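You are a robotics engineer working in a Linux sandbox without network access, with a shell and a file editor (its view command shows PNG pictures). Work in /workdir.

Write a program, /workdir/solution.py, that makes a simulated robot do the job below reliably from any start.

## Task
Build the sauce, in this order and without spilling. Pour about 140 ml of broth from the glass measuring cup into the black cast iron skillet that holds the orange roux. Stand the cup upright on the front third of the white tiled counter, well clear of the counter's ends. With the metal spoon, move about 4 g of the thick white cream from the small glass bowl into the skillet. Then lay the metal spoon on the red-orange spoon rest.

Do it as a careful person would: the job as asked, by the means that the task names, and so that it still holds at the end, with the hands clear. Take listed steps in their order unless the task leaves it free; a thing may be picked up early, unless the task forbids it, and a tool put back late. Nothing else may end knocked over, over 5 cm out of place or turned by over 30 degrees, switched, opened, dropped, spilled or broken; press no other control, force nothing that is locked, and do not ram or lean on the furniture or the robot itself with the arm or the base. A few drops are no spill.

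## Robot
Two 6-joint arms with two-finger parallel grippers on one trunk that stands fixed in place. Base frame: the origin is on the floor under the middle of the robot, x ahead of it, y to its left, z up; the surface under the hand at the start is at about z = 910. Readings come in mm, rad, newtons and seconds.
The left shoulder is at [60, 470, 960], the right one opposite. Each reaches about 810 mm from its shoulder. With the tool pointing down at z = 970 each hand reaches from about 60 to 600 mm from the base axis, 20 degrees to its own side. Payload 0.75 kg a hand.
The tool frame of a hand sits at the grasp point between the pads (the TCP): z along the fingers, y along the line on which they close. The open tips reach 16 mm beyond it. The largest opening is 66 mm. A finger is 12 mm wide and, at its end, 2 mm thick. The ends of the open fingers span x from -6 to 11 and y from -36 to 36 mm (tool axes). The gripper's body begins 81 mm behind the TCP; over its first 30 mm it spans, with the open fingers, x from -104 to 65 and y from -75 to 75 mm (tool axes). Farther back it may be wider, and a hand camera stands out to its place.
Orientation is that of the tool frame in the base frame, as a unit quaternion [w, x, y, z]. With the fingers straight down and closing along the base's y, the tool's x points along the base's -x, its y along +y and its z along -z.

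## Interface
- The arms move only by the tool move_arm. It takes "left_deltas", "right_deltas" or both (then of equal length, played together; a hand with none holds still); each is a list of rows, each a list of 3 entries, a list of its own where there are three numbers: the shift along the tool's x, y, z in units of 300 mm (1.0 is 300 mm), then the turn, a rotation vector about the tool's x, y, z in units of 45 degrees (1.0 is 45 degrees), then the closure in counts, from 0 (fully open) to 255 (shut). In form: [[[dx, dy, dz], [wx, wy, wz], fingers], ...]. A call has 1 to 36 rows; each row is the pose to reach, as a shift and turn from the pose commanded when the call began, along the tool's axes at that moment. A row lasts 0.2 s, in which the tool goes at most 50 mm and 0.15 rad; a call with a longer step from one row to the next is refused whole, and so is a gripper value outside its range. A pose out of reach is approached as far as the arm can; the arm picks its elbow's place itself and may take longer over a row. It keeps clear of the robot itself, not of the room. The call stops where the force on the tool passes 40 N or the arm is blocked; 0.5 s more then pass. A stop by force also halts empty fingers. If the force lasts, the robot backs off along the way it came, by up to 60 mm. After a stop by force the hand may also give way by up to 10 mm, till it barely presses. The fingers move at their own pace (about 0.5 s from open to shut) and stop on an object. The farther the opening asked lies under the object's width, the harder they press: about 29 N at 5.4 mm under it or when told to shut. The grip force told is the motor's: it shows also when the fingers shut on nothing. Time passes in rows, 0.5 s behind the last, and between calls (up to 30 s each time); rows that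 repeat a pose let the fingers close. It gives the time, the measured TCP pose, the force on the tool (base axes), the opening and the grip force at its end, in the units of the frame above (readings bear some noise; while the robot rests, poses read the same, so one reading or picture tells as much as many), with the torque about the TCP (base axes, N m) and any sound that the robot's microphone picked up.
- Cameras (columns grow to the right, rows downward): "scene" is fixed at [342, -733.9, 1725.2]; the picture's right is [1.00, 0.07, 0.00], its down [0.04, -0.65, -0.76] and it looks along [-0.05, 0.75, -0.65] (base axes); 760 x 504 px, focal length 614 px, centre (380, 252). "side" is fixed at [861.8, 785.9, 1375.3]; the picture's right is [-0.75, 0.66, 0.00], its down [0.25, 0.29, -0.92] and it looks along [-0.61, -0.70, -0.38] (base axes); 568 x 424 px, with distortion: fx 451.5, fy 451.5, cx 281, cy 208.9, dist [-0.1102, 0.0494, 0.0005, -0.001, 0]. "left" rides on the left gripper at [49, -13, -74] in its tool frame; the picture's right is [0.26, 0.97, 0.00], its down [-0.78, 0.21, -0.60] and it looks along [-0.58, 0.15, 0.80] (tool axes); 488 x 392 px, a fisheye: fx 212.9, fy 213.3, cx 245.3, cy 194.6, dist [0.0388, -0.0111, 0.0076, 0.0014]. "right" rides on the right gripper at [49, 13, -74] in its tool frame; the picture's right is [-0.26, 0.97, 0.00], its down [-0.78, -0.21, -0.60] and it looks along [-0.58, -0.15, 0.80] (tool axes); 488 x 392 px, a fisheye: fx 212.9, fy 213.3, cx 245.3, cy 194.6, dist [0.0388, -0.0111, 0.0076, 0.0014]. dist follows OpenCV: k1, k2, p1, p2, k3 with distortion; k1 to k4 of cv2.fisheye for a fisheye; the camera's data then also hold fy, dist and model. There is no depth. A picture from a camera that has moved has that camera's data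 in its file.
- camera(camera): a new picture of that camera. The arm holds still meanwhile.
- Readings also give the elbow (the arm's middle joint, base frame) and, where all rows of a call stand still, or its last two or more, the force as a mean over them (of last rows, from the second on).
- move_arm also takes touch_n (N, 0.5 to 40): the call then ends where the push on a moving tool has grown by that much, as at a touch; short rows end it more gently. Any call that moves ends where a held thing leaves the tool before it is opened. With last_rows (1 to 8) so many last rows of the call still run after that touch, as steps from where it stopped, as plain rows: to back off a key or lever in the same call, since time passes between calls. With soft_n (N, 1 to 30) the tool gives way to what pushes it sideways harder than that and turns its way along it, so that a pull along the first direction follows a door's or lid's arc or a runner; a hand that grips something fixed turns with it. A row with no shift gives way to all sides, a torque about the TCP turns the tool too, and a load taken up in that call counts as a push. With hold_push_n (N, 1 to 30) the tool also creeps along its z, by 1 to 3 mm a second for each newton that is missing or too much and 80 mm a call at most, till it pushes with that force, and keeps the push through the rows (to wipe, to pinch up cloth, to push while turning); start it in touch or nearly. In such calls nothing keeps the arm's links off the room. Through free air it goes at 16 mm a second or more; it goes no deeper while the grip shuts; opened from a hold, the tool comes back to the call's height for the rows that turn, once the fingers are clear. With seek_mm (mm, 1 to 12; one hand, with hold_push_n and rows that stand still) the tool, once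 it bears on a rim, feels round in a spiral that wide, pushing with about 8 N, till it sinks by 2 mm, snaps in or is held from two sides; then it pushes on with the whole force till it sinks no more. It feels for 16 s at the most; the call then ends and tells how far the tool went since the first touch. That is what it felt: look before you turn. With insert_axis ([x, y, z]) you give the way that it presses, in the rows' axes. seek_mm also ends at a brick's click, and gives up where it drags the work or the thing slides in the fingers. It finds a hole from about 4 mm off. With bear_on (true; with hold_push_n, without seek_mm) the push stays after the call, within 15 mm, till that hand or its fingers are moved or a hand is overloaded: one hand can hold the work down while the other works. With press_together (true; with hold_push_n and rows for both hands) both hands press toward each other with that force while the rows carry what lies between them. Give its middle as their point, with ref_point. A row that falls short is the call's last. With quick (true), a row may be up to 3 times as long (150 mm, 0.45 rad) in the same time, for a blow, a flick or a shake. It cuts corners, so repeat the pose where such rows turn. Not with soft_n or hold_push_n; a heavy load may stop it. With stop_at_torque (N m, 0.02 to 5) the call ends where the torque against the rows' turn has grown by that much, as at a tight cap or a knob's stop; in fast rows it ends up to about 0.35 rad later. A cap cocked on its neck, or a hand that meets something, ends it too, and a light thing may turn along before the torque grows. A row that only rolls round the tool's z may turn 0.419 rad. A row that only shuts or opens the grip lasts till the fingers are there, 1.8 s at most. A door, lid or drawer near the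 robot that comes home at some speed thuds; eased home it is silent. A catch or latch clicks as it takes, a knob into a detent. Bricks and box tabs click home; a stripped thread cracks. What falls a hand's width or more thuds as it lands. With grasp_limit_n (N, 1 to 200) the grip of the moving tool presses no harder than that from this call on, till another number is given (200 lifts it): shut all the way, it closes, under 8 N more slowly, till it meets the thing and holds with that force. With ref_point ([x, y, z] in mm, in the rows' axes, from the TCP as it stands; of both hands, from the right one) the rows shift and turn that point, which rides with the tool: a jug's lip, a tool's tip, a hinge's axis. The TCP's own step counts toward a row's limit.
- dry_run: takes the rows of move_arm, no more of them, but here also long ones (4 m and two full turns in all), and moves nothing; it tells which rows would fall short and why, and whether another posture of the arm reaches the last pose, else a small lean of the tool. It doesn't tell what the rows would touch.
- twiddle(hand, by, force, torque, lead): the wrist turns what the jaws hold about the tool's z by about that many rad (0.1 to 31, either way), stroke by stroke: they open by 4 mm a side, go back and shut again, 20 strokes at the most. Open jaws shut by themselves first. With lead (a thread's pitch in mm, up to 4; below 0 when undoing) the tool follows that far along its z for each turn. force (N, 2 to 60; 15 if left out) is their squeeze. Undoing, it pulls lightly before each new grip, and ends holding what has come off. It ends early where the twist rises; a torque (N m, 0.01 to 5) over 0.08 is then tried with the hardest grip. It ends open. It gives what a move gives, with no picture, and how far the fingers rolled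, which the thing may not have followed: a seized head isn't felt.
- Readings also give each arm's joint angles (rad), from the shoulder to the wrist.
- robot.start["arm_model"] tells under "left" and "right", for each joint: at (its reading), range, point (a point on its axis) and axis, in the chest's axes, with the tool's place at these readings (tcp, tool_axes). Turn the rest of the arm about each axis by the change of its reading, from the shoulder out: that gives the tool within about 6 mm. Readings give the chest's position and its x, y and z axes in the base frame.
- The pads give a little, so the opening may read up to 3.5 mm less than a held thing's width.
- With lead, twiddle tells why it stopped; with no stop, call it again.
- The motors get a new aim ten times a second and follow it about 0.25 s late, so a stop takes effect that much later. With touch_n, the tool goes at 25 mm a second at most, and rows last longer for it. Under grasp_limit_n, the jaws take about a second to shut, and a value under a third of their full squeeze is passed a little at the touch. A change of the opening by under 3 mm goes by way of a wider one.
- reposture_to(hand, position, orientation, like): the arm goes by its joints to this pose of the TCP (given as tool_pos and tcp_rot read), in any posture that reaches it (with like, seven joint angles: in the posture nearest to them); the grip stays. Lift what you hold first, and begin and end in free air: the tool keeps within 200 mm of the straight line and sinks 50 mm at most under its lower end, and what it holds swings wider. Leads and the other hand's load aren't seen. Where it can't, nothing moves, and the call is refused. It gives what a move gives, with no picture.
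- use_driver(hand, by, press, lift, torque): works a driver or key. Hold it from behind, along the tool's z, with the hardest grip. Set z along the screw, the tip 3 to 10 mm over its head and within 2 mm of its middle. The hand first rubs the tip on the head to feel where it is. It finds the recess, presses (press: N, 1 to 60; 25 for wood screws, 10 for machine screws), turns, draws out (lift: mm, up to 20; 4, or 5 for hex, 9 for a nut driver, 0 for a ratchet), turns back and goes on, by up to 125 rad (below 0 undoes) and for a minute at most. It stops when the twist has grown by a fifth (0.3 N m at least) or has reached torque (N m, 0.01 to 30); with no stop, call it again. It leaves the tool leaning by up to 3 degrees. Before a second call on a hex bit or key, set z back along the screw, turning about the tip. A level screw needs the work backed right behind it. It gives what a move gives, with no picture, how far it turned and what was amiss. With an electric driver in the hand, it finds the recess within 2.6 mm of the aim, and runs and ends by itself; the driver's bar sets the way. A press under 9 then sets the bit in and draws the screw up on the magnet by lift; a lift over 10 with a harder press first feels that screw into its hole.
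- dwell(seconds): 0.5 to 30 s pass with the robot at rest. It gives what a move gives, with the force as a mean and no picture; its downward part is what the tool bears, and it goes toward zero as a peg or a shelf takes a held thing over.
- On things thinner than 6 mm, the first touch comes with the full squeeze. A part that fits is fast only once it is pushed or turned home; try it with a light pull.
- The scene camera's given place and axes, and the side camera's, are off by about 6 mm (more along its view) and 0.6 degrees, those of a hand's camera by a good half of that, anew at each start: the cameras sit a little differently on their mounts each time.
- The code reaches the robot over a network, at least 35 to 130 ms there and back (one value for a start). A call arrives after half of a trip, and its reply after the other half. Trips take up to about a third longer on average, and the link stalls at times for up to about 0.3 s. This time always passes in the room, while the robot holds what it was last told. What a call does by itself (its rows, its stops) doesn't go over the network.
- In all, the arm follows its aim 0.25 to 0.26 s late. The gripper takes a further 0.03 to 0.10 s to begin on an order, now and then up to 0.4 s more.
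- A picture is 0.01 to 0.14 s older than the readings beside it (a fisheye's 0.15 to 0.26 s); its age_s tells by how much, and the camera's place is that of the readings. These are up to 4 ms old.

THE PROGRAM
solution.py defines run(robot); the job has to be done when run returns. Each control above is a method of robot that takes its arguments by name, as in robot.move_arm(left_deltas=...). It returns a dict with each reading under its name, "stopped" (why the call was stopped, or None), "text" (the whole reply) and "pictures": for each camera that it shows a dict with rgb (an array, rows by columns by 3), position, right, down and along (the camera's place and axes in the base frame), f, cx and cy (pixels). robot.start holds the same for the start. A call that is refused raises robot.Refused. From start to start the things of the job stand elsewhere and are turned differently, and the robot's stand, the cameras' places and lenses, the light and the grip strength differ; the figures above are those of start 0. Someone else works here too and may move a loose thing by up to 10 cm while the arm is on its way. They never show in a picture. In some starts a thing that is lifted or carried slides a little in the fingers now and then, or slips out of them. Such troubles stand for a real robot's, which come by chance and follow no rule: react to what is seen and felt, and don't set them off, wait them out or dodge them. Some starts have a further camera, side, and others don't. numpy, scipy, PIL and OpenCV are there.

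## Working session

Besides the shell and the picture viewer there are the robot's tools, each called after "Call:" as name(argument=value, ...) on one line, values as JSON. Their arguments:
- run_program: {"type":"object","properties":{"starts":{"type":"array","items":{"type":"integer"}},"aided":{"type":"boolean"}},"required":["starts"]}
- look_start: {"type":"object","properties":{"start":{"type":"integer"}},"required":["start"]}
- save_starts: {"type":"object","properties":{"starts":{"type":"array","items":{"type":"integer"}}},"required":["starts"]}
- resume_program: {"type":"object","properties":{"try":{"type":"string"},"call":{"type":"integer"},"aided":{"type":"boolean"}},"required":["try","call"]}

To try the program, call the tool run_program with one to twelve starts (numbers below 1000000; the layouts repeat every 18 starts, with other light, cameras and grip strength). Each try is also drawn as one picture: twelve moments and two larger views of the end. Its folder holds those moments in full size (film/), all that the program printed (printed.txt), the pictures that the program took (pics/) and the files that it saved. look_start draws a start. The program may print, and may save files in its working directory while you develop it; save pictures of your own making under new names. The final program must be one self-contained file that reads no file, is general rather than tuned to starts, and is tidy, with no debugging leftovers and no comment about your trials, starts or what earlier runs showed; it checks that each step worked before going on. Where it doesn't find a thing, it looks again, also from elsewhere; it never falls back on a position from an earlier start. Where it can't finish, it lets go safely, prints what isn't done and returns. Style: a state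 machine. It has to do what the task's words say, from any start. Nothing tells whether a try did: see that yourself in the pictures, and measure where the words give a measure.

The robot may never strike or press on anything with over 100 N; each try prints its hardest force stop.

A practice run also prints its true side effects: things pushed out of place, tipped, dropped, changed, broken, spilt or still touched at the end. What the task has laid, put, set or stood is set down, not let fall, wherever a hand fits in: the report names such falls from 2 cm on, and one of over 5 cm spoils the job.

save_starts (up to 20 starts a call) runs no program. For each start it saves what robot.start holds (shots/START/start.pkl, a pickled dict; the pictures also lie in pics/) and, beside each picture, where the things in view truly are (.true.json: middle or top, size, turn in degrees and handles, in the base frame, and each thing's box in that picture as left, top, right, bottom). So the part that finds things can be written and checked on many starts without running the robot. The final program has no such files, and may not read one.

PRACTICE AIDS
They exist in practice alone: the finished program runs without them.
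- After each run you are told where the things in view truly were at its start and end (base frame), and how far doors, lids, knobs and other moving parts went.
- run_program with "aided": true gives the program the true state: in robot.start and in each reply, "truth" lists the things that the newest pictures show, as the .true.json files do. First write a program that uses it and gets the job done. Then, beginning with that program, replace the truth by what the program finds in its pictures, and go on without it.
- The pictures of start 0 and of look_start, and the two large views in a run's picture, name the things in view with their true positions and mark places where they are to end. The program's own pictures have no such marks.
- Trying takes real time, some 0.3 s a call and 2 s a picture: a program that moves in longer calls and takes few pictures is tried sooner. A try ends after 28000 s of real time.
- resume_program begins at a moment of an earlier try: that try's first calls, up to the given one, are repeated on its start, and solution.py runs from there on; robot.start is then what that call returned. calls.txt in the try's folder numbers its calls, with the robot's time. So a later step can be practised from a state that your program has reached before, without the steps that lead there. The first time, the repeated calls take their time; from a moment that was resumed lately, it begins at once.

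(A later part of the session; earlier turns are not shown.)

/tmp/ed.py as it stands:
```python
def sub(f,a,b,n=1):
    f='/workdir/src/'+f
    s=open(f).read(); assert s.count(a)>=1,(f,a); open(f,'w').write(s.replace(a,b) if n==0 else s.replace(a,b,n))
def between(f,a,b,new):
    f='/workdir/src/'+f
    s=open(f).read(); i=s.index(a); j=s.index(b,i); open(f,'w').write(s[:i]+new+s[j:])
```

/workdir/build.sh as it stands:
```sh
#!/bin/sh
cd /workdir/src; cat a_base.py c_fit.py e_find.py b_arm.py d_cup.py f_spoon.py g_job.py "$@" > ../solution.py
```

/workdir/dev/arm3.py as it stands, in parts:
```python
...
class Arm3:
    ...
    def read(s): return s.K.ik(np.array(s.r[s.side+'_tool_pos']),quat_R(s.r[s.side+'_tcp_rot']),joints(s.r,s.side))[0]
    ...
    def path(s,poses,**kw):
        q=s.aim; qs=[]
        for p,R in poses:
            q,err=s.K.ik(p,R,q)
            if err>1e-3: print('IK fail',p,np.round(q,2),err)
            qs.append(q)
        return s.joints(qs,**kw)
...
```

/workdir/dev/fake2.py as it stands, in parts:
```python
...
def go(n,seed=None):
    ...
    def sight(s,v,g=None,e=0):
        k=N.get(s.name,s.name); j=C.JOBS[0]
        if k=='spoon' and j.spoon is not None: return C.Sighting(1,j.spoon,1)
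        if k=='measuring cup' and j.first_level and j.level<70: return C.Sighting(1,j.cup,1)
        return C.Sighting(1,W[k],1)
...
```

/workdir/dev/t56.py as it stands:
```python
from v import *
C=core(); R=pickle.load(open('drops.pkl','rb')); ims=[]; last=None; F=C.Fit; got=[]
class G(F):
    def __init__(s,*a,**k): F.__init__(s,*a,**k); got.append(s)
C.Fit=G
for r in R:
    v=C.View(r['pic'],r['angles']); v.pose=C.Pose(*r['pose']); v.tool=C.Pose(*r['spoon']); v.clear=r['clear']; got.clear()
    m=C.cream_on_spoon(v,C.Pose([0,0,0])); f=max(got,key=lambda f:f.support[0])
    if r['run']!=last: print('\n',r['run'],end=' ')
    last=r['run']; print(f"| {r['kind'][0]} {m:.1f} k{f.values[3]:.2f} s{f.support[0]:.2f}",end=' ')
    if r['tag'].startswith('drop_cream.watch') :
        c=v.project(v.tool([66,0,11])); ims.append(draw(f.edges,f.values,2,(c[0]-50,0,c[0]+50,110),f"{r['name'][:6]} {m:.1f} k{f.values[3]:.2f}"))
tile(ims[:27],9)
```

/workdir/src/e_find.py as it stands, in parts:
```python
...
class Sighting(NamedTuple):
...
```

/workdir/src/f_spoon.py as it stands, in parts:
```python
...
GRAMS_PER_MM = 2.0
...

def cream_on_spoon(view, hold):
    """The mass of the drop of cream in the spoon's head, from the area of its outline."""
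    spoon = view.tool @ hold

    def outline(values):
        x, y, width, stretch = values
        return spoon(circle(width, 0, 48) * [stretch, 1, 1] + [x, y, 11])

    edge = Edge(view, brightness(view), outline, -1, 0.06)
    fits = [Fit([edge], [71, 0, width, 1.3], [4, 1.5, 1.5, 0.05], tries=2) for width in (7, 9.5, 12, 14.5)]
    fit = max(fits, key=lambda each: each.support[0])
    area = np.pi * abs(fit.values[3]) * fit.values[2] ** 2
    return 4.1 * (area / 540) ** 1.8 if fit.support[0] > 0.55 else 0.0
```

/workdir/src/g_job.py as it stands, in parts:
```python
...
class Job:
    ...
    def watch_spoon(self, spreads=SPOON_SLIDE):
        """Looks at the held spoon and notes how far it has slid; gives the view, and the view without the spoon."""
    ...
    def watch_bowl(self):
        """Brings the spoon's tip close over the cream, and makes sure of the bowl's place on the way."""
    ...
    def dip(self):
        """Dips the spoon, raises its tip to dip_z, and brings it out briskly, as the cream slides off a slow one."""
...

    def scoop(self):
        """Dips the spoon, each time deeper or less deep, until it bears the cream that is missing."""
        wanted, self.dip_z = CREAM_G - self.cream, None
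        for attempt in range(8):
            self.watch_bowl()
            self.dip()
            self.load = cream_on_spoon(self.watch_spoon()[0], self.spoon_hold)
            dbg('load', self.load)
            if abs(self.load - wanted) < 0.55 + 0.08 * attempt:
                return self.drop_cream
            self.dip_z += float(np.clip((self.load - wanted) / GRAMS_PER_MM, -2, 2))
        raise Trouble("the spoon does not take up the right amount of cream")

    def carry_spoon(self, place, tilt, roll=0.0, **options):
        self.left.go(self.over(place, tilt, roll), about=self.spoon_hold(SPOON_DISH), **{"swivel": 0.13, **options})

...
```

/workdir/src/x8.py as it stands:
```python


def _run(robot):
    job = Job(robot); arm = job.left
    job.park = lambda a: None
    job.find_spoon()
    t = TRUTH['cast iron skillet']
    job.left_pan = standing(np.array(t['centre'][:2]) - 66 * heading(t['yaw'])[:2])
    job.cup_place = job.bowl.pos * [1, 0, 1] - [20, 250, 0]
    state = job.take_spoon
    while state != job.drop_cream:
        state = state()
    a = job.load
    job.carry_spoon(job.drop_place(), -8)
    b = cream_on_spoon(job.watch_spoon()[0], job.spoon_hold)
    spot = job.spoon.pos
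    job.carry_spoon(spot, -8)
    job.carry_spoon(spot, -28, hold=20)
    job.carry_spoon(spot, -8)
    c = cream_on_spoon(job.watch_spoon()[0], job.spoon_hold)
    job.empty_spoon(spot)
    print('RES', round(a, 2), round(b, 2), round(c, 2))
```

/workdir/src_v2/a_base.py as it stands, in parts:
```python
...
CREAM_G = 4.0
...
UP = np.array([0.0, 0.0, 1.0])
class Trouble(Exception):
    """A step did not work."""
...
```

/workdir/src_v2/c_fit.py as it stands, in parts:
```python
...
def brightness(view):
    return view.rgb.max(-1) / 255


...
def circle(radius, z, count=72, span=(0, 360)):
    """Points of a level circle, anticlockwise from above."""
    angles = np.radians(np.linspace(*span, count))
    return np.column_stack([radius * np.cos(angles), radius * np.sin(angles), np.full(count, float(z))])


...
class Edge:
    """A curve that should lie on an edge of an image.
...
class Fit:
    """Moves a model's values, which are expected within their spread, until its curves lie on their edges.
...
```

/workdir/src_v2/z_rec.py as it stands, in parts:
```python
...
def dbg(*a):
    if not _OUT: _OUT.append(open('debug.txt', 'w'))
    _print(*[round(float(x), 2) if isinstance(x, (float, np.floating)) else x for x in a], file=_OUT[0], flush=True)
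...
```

View /workdir/dev/m1.png

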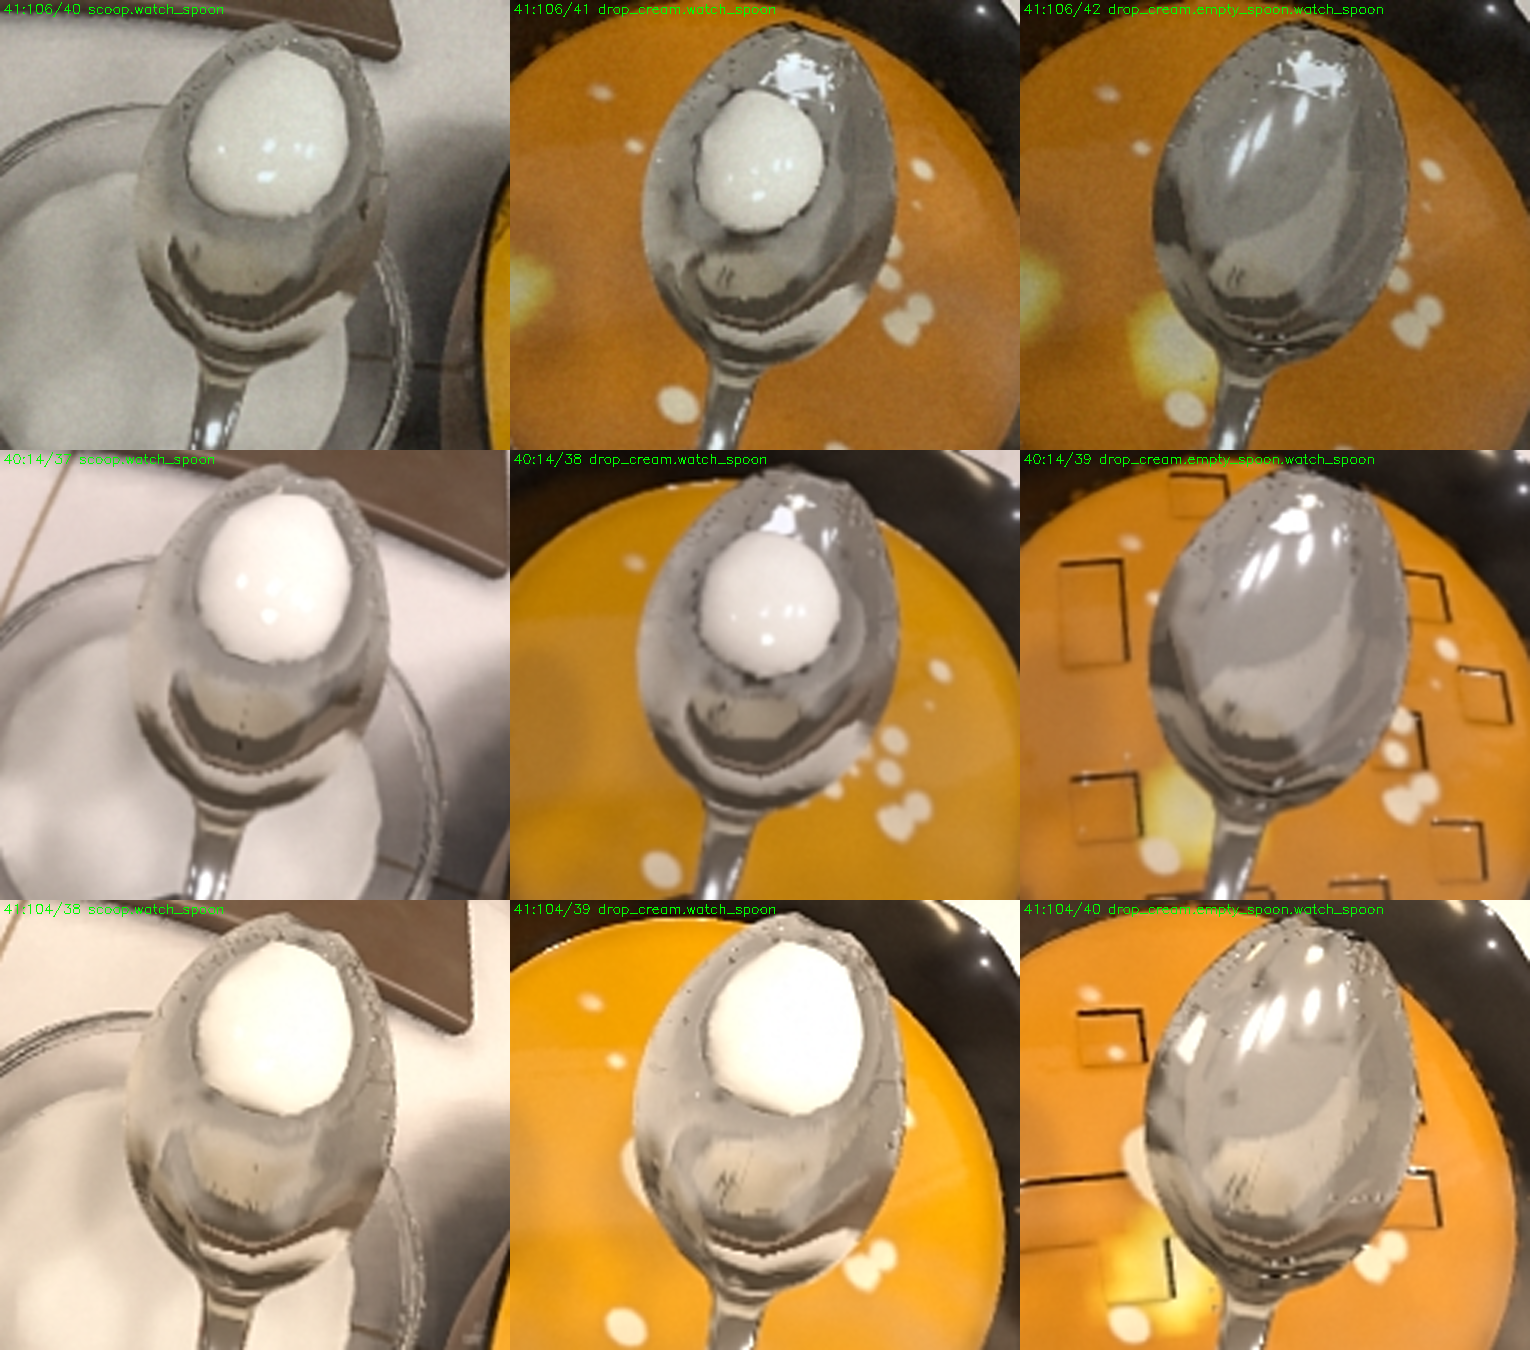

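```bash
cd /workdir; python - <<'E'
import sys; sys.path.insert(0,'dev')
from ed import *
s=open('src/f_spoon.py').read(); i=s.index('def cream_on_spoon')
open('src/f_spoon.py','w').write(s[:i]+'''def cream_on_spoon(view, hold):
    """The mass of the drop of cream in the spoon's head, from its outline; in the dish it is thicker than at the tip."""
    spoon = view.tool @ hold

    def outline(values):
        x, y, width, stretch = values
        return spoon(circle(width, 0, 48) * [stretch, 1, 1] + [x, y, 11])

    edge = Edge(view, brightness(view), outline, -1, 0.06)
    fits = [Fit([edge], [70, 0, width, 1.22], [5, 1.5, 1.5, 0.13], tries=2) for width in (7, 9.5, 12, 14.5)]
    fit = max(fits, key=lambda each: each.support[0])
    if fit.support[0] < 0.57:
        return 0.0
    x, _, width, stretch = np.abs(fit.values)
    return float(4.1 * (np.pi * stretch * width ** 2 / np.interp(x, [67, 72], [480, 540])) ** 1.8)
''')
between('g_job.py','    def scoop(self):','    def carry_spoon','''    def weigh_cream(self):
        self.load = cream_on_spoon(self.watch_spoon()[0], self.spoon_hold)
        dbg('load', self.load)
        return self.load

    def scoop(self):
        """Dips the spoon, deeper or less deep, until it bears the cream that is missing, and lets that settle in it."""
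        wanted, self.dip_z = CREAM_G - self.cream, None
        for attempt in range(8):
            self.watch_bowl()
            self.dip()
            if abs(self.weigh_cream() - wanted) < 0.55 + 0.08 * attempt:
                self.carry_spoon(self.bowl.pos + 15 * UP, -28, hold=20)
                self.carry_spoon(self.bowl.pos, -8)
                if abs(self.weigh_cream() - wanted) < 0.75 + 0.08 * attempt:
                    return self.drop_cream
            self.dip_z += float(np.clip((self.load - wanted) / GRAMS_PER_MM, -2, 2))
        raise Trouble("the spoon does not take up the right amount of cream")

''')
sub('g_job.py','''            self.load = cream_on_spoon(self.watch_spoon()[0], self.spoon_hold)
            if self.load < 0.5:
                return''','''            if self.weigh_cream() < 0.5:
                return''')
s=open('src/x8.py').read()
s=s.replace("""    job.carry_spoon(spot, -28, hold=20)
    job.carry_spoon(spot, -8)
""","")
open('src/x8.py','w').write(s)
E
cd dev; python t56.py | sed 's/ k1\.[0-9]*//g' | cut -c1-170 | tail -32; cd ..; ./build.sh z_rec.py; python dev/fake2.py | cut -c1-150; ./build.sh z_rec.py x8.py
```

```text
 s/040_start2 | l 5.4 s0.76 | l 4.9 s0.81 | l 4.7 s0.80 | e 0.0 s0.42 
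 /040_start10 | l 4.9 s0.91 | l 5.1 s0.91 | e 0.0 s0.40 
 /040_start14 | l 6.1 s0.72 | l 4.1 s0.63 | l 4.9 s0.75 | l 3.2 s0.83 | e 0.0 s0.48 
 /040_start21 | l 3.9 s0.70 | l 4.9 s0.68 | l 5.1 s0.68 | e 0.0 s0.42 
 /040_start26 | l 2.6 s0.87 | l 3.8 s0.74 | l 3.9 s0.72 | e 0.0 s0.52 
 /040_start30 | l 5.7 s0.73 | l 5.7 s0.74 | e 0.0 s0.45 
 /041_start22 | l 2.3 s0.84 | l 5.6 s0.68 | l 3.4 s0.77 | l 3.3 s0.75 | e 0.0 s0.43 
 041_start100 | l 3.3 s0.86 | l 3.2 s0.85 | e 0.0 s0.45 
 041_start101 | l 3.9 s0.66 | l 3.9 s0.65 | l 4.2 s0.64 | e 0.0 s0.66 
 041_start102 | l 5.0 s0.76 | l 4.9 s0.77 | e 0.0 s0.40 
 041_start103 | l 4.2 s0.68 | l 4.3 s0.68 | e 0.0 s0.43 
 041_start104 | l 3.6 s0.79 | l 5.6 s0.65 | l 7.0 s0.69 | l 3.8 s0.69 | l 3.8 s0.71 | e 0.0 s0.38 
 041_start105 | l 3.7 s0.75 | l 3.7 s0.74 | e 0.0 s0.45 
 041_start106 | l 5.2 s0.68 | l 7.6 s0.73 | l 2.4 s0.76 | l 5.2 s0.71 | l 4.6 s0.74 | l 2.6 s0.79 | e 0.0 s0.35 
 s/042_start2 | l 4.2 s0.80 | l 4.0 s0.79 | l 3.9 s0.79 | e 0.0 s0.35 
 /042_start14 | l 3.6 s0.77 | l 3.6 s0.76 | l 3.5 s0.75 | e 0.0 s0.40 
 042_start100 | l 3.1 s0.73 | l 3.4 s0.67 | l 5.0 s0.71 | l 5.3 s0.72 | l 5.4 s0.74 | e 0.0 s0.35 
 042_start102 | l 2.8 s0.73 | l 4.3 s0.84 | l 4.2 s0.82 | l 4.6 s0.77 | e 0.0 s0.69 
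 042_start104 | l 3.3 s0.66 | l 4.3 s0.71 | l 4.2 s0.77 | l 3.8 s0.69 | e 0.0 s0.49 
 042_start105 | l 4.5 s0.80 | l 4.5 s0.78 | l 4.7 s0.82 | e 0.0 s0.53 
 042_start106 | l 8.6 s0.60 | l 2.6 s0.77 | l 4.2 s0.73 | l 4.1 s0.73 | l 4.2 s0.73 | e 0.0 s0.38 
 s/043_start3 | l 3.8 s0.73 | l 3.6 s0.69 | e 0.0 s0.46 
 /043_start20 | l 5.7 s0.77 | l 3.2 s0.70 | l 3.4 s0.72 | e 0.0 s0.44 
 /043_start22 | l 6.8 s0.74 | l 6.2 s0.68 | l 4.8 s0.78 | l 5.0 s0.79 | l 3.1 s0.73 | l 2.9 s0.73 | e 0.0 s0.40 
 043_start101 | l 3.4 s0.73 | l 6.2 s0.74 | l 3.7 s0.68 | l 3.6 s0.69 | e 0.0 s0.69 
 /044_start10 | l 5.6 s0.84 | l 3.0 s0.86 | l 4.3 s0.80 | l 4.7 s0.77 | l 4.2 s0.85 | e 0.0 s0.49 
 /044_start19 | l 5.1 s0.78 | l 3.3 s0.75 | l 3.2 s0.75 | l 3.4 s0.87 | e 0.0 s0.27 
 /044_start20 | l 2.8 s0.76 | l 3.7 s0.74 | l 3.7 s0.73 | l 4.1 s0.85 | e 0.0 s0.29 
 /044_start21 | l 5.9 s0.77 | l 2.5 s0.74 | l 4.9 s0.74 | l 2.4 s0.78 | l 4.7 s0.77 | l 4.5 s0.77 | l 5.1 s0.90 | e 0.0 s0.45 
 /044_start22 | l 5.5 s0.68 | l 3.8 s0.69 | l 4.0 s0.65 | l 2.7 s0.80 | e 0.0 s0.47 
 /044_start23 | l 2.4 s0.80 | l 3.8 s0.89 | l 3.6 s0.71 | l 3.8 s0.74 | e 0.0 s0.43 
 /044_start30 | l 2.6 s0.76 | l 4.0 s0.85 | l 4.0 s0.83 | l 4.0 s0.87 | e 0.0 s0.43 
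Traceback (most recent call last):
  File "/workdir/dev/fake2.py", line 38, in <module>
    for n in (map(int,sys.argv[1:]) if sys.argv[1:] else range(18)): go(n)
                                                                     ~~^^^
  File "/workdir/dev/fake2.py", line 32, in go
    C.LOG.clear(); C._run(C.Recorder(R)); j=C.JOBS[0]
                   ~~~~~~^^^^^^^^^^^^^^^
  File "/workdir/solution.py", line 1544, in run
    Job(robot).run()
    ~~~~~~~~~~~~~~^^
  File "/workdir/solution.py", line 982, in run
    state = state()
  File "/workdir/solution.py", line 1536, in check_spoon
    if apart(self.find(SPOON_ON_RED, [view], place).pos, place.pos) > 22:
             ~~~~~~~~~^^^^^^^^^^^^^^^^^^^^^^^^^^^^^
  File "/workdir/solution.py", line 1031, in find
    best = max((shape.sight(view, guess, enough) for view in views), key=lambda sighting: sighting.sureness)
  File "/workdir/solution.py", line 1031, in <genexpr>
    best = max((shape.sight(view, guess, enough) for view in views), key=lambda sighting: sighting.sureness)
                ~~~~~~~~~~~^^^^^^^^^^^^^^^^^^^^^
  File "/workdir/dev/fake2.py", line 25, in sight
    return C.Sighting(1,W[k],1)
                        ~^^^
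KeyError: "spoon's head"
```

```bash
cd /workdir; cat dev/fake.py; python - <<'E'
s=open('/workdir/dev/fake2.py').read()
s=s.replace("""        if k=='spoon' and j.spoon""","""        if k=="spoon's head": return C.Sighting(1,g,1)
        if k=='spoon' and j.spoon""")
open('/workdir/dev/fake2.py','w').write(s)
E
./build.sh z_rec.py; python dev/fake2.py | cut -c1-150; python dev/fake2.py r 0 24 | cut -c1-200
```

```text
from lib import *
class Fake:
    """kinematic stand-in to catch errors before a real run"""
    class Refused(Exception): pass
    def __init__(s,n=7):
        s.n=n
        s.start=pickle.load(open(f'/workdir/shots/{n}/start.pkl','rb')); import glob
        T={}
        for f in glob.glob(f'/workdir/shots/{n}/pics/*.true.json'):
            for t in json.load(open(f))['things']: T[t['name']]=t
        s.start['truth']=list(T.values()); s.r=dict(s.start); s.K={h:Kin(s.start,h) for h in('left','right')}; s.r['stopped']=None; s.r['text']='time'; s.r['time']=0
    def move_arm(s,quick=False,**kw):
        s.r=dict(s.r)
        for h in s.K:
            rows=kw.get(h+'_deltas')
            if not rows: continue
            assert len(rows)<=36
            p0,R0=np.array(s.r[h+'_tool_pos']),quat_R(s.r[h+'_tcp_rot']); q=joints(s.r,h); pp,RR=p0,R0
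            for d,w,g in rows:
                p,R=p0+R0@np.array(d)*300,R0@rv(np.array(w)*np.pi/4); k=3 if quick else 1
                assert np.linalg.norm(p-pp)<50*k and np.linalg.norm(logR(R.T@RR))<.15*k,(p-pp,logR(R.T@RR))
                pp,RR=p,R; q,e=s.K[h].ik(p,R,q)
                if e>2e-3: print('FAKE unreachable',p,np.round(q,2))
            s.r[h+'_tool_pos']=p.tolist(); s.r[h+'_tcp_rot']=R_quat(R); s.r[h+'_joint angles']=np.insert(q,2,0).tolist(); n=len(rows)
        s.r['time']=round(s.r['time']+.2*n+.6,1); return s.r
    def dwell(s,seconds): s.r['time']+=seconds; return s.r
    def camera(s,camera): return {'pictures':s.start['pictures'],'truth':s.start['truth']}
if __name__=='__main__':
    import sys; sys.path.insert(0,'/workdir'); os.chdir('/tmp'); import solution; solution.run(Fake(int(sys.argv[1])))
0 None [343. 369.] 171 roll 0  time 163 calls 114 cpu 4 []
1 None [368. 381.] -3 roll 0  time 154 calls 111 cpu 1 []
2 None [340. 390.] -90 roll 0 pull time 177 calls 125 cpu 2 []
3 None [447. 331.] -166 roll 0  time 155 calls 111 cpu 2 []
4 None [297. 334.] 4 roll 0  time 155 calls 111 cpu 1 []
5 None [346. 224.] 4 roll 0  time 156 calls 111 cpu 1 []
6 None [395. 320.] -15 roll 0  time 153 calls 109 cpu 1 []
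7 None [365. 367.] 167 roll 0  time 162 calls 114 cpu 5 []
8 None [255. 311.] 84 roll 0  time 163 calls 114 cpu 2 []
9 None [319. 386.] -162 roll 0  time 165 calls 114 cpu 2 []
10 None [370. 313.] 169 roll 0  time 156 calls 113 cpu 1 []
11 None [404. 408.] 155 roll 0  time 170 calls 115 cpu 2 []
12 None [386. 420.] 165 roll 0  time 162 calls 115 cpu 2 []
13 None [425. 351.] 147 roll 0  time 162 calls 114 cpu 6 []
14 None [443. 355.] -23 roll 0  time 165 calls 115 cpu 6 []
15 None [375. 319.] 6 roll 0  time 154 calls 111 cpu 1 []
16 None [364. 165.] -7 roll 0  time 154 calls 109 cpu 1 []
17 None [314. 255.] -176 roll 0  time 156 calls 111 cpu 1 []
0 0 [269. 310.] -97 roll 17  time 162 calls 114 cpu 6 []
1 1 [414. 366.] -9 roll 0  time 155 calls 111 cpu 1 []
2 2 [309. 343.] -158 roll 17 pull time 177 calls 125 cpu 2 []
3 3 [370. 288.] -178 roll 17  time 155 calls 111 cpu 1 []
4 4 [383. 382.] -141 roll 17  time 157 calls 113 cpu 1 []
5 5 [330. 293.] -9 roll 17  time 156 calls 111 cpu 1 []
6 6 [351. 364.] -5 roll 0  time 154 calls 111 cpu 1 []
7 7 [457. 370.] 177 roll 17  time 162 calls 114 cpu 6 []
8 8 [269. 254.] -47 roll 17  time 163 calls 113 cpu 9 []
9 9 [332. 311.] -156 roll 0 pull time 181 calls 125 cpu 3 []
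10 10 [433. 295.] -63 roll 17  time 157 calls 112 cpu 2 []
11 11 [479. 422.] 144 roll -17  time 171 calls 115 cpu 3 []
12 12 [360. 373.] 41 roll 0  time 160 calls 113 cpu 2 []
13 13 [519. 342.] 141 roll 17  time 165 calls 117 cpu 8 []
14 14 [379. 352.] 82 roll -17  time 163 calls 114 cpu 7 []
15 15 [433. 336.] 8 roll 17  time 154 calls 111 cpu 2 []
16 16 [338. 202.] -136 roll 0  time 156 calls 111 cpu 2 []
17 17 [257. 283.] -173 roll 17  time 156 calls 111 cpu 2 []
0 19 [395. 390.] 165 roll 0  time 163 calls 114 cpu 6 []
1 20 [321. 374.] 147 roll 17  time 156 calls 113 cpu 2 []
2 21 [252. 436.] -102 roll -17  time 163 calls 114 cpu 3 []
3 22 [421. 294.] 165 roll 17  time 155 calls 111 cpu 2 []
4 23 [333. 365.] 9 roll -17  time 155 calls 111 cpu 2 []
5 24 [272. 221.] -157 roll 0  time 158 calls 113 cpu 2 []
```

```bash
cd /workdir; ls; cat build.sh; wc -l src/*.py; grep -n "dbg" src/*.py | head -50
```

```text
build.sh
dev
pics
runs
shots
solution.py
src
src_v1
src_v2
start0
#!/bin/sh
cd /workdir/src; cat a_base.py c_fit.py e_find.py b_arm.py d_cup.py f_spoon.py g_job.py "$@" > ../solution.py
  177 src/a_base.py
  304 src/b_arm.py
  148 src/c_fit.py
  129 src/d_cup.py
  133 src/e_find.py
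   61 src/f_spoon.py
  592 src/g_job.py
   69 src/x1.py
   40 src/x2.py
   36 src/x3.py
   19 src/x4.py
   17 src/x5.py
   26 src/x6.py
   34 src/x7.py
   20 src/x8.py
   10 src/x9.py
   80 src/z_rec.py
   20 src/z_res.py
 1915 total
src/g_job.py:123:        dbg('pan', self.pan.pos, self.left_pan.pos)
src/g_job.py:136:        dbg('standing', self.cup.pos, self.cup.yaw, self.level, self.poured())
src/g_job.py:158:            dbg('before', seen.sureness, seen.pose.pos - self.cup.pos, swerve)
src/g_job.py:174:        dbg('held', seen.support, seen.hold.inverse()(FINGERTIP), seen.level)
src/g_job.py:196:        dbg('watch', seen.support, self.right.width(), seen.hold.inverse()(FINGERTIP), (view.tool @ seen.hold).pitch, (CUP_GRASP @ seen.hold).pitch, self.level, seen.level)
src/g_job.py:207:        dbg('pan shift', shift)
src/g_job.py:230:            dbg('setback', self.lip_setback)
src/g_job.py:259:            dbg('tilted', tilt, reached, self.level, self.poured())
src/g_job.py:358:        dbg('lying', height, seen.sureness, seen.pose.pos, seen.pose.yaw, self.bowl.pos, self.room_for(seen.pose, grasp), ([SPOON_GRASP] + SPOON_PULLS).index(grasp))
src/g_job.py:390:        dbg('pull', shift)
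src/g_job.py:430:        dbg('spoon', support, self.left.width(), (SPOON_GRASP @ hold)(SPOON_TIP), (SPOON_GRASP @ hold).pitch, np.degrees(turn_vector((SPOON_GRASP @ hold).rot))[0])
src/g_job.py:461:            dbg('bowl', seen.support, seen.pose.pos - self.bowl.pos)
src/g_job.py:474:        dbg('dipped', self.dip_z, (arm.pose() @ self.spoon_hold)(SPOON_TIP)[2], self.bowl.pos[2] + CREAM_Z)
src/g_job.py:480:        dbg('load', self.load)
src/g_job.py:521:            dbg('pan', self.left_pan.pos - before)
src/g_job.py:527:        dbg('load', self.load)
src/z_rec.py:12:def dbg(*a):
src/z_rec.py:16:    _print(*a); dbg('>>>', *a)
src/z_rec.py:45:                if extra: dbg('   #', s.n, extra)
src/z_rec.py:57:    dbg(f"   [pic {sum(e['kind']=='camera' for e in LOG)-1} call {LOG[-1]['n']} {s.side} {LOG[-1]['tag']}]", _short('spoon' if s.side == 'left' else 'measuring cup'))
src/z_rec.py:62:    dbg(f"   #{e['n']} t={r['time']} w{e['wall']:.0f} {s.side[0]} {e['tag']} aim {np.round(g.pos,1)} err {np.round(p.pos-g.pos,1)} rot {np.round(np.degrees(turn_vector(p.rot@g.rot.T)),1)} F {r[s.side+'_force']} w {s.width()} q {np.round(s.aim,2)}", _short('spoon' if s.side == 'left' else 'measuring cup'))
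```

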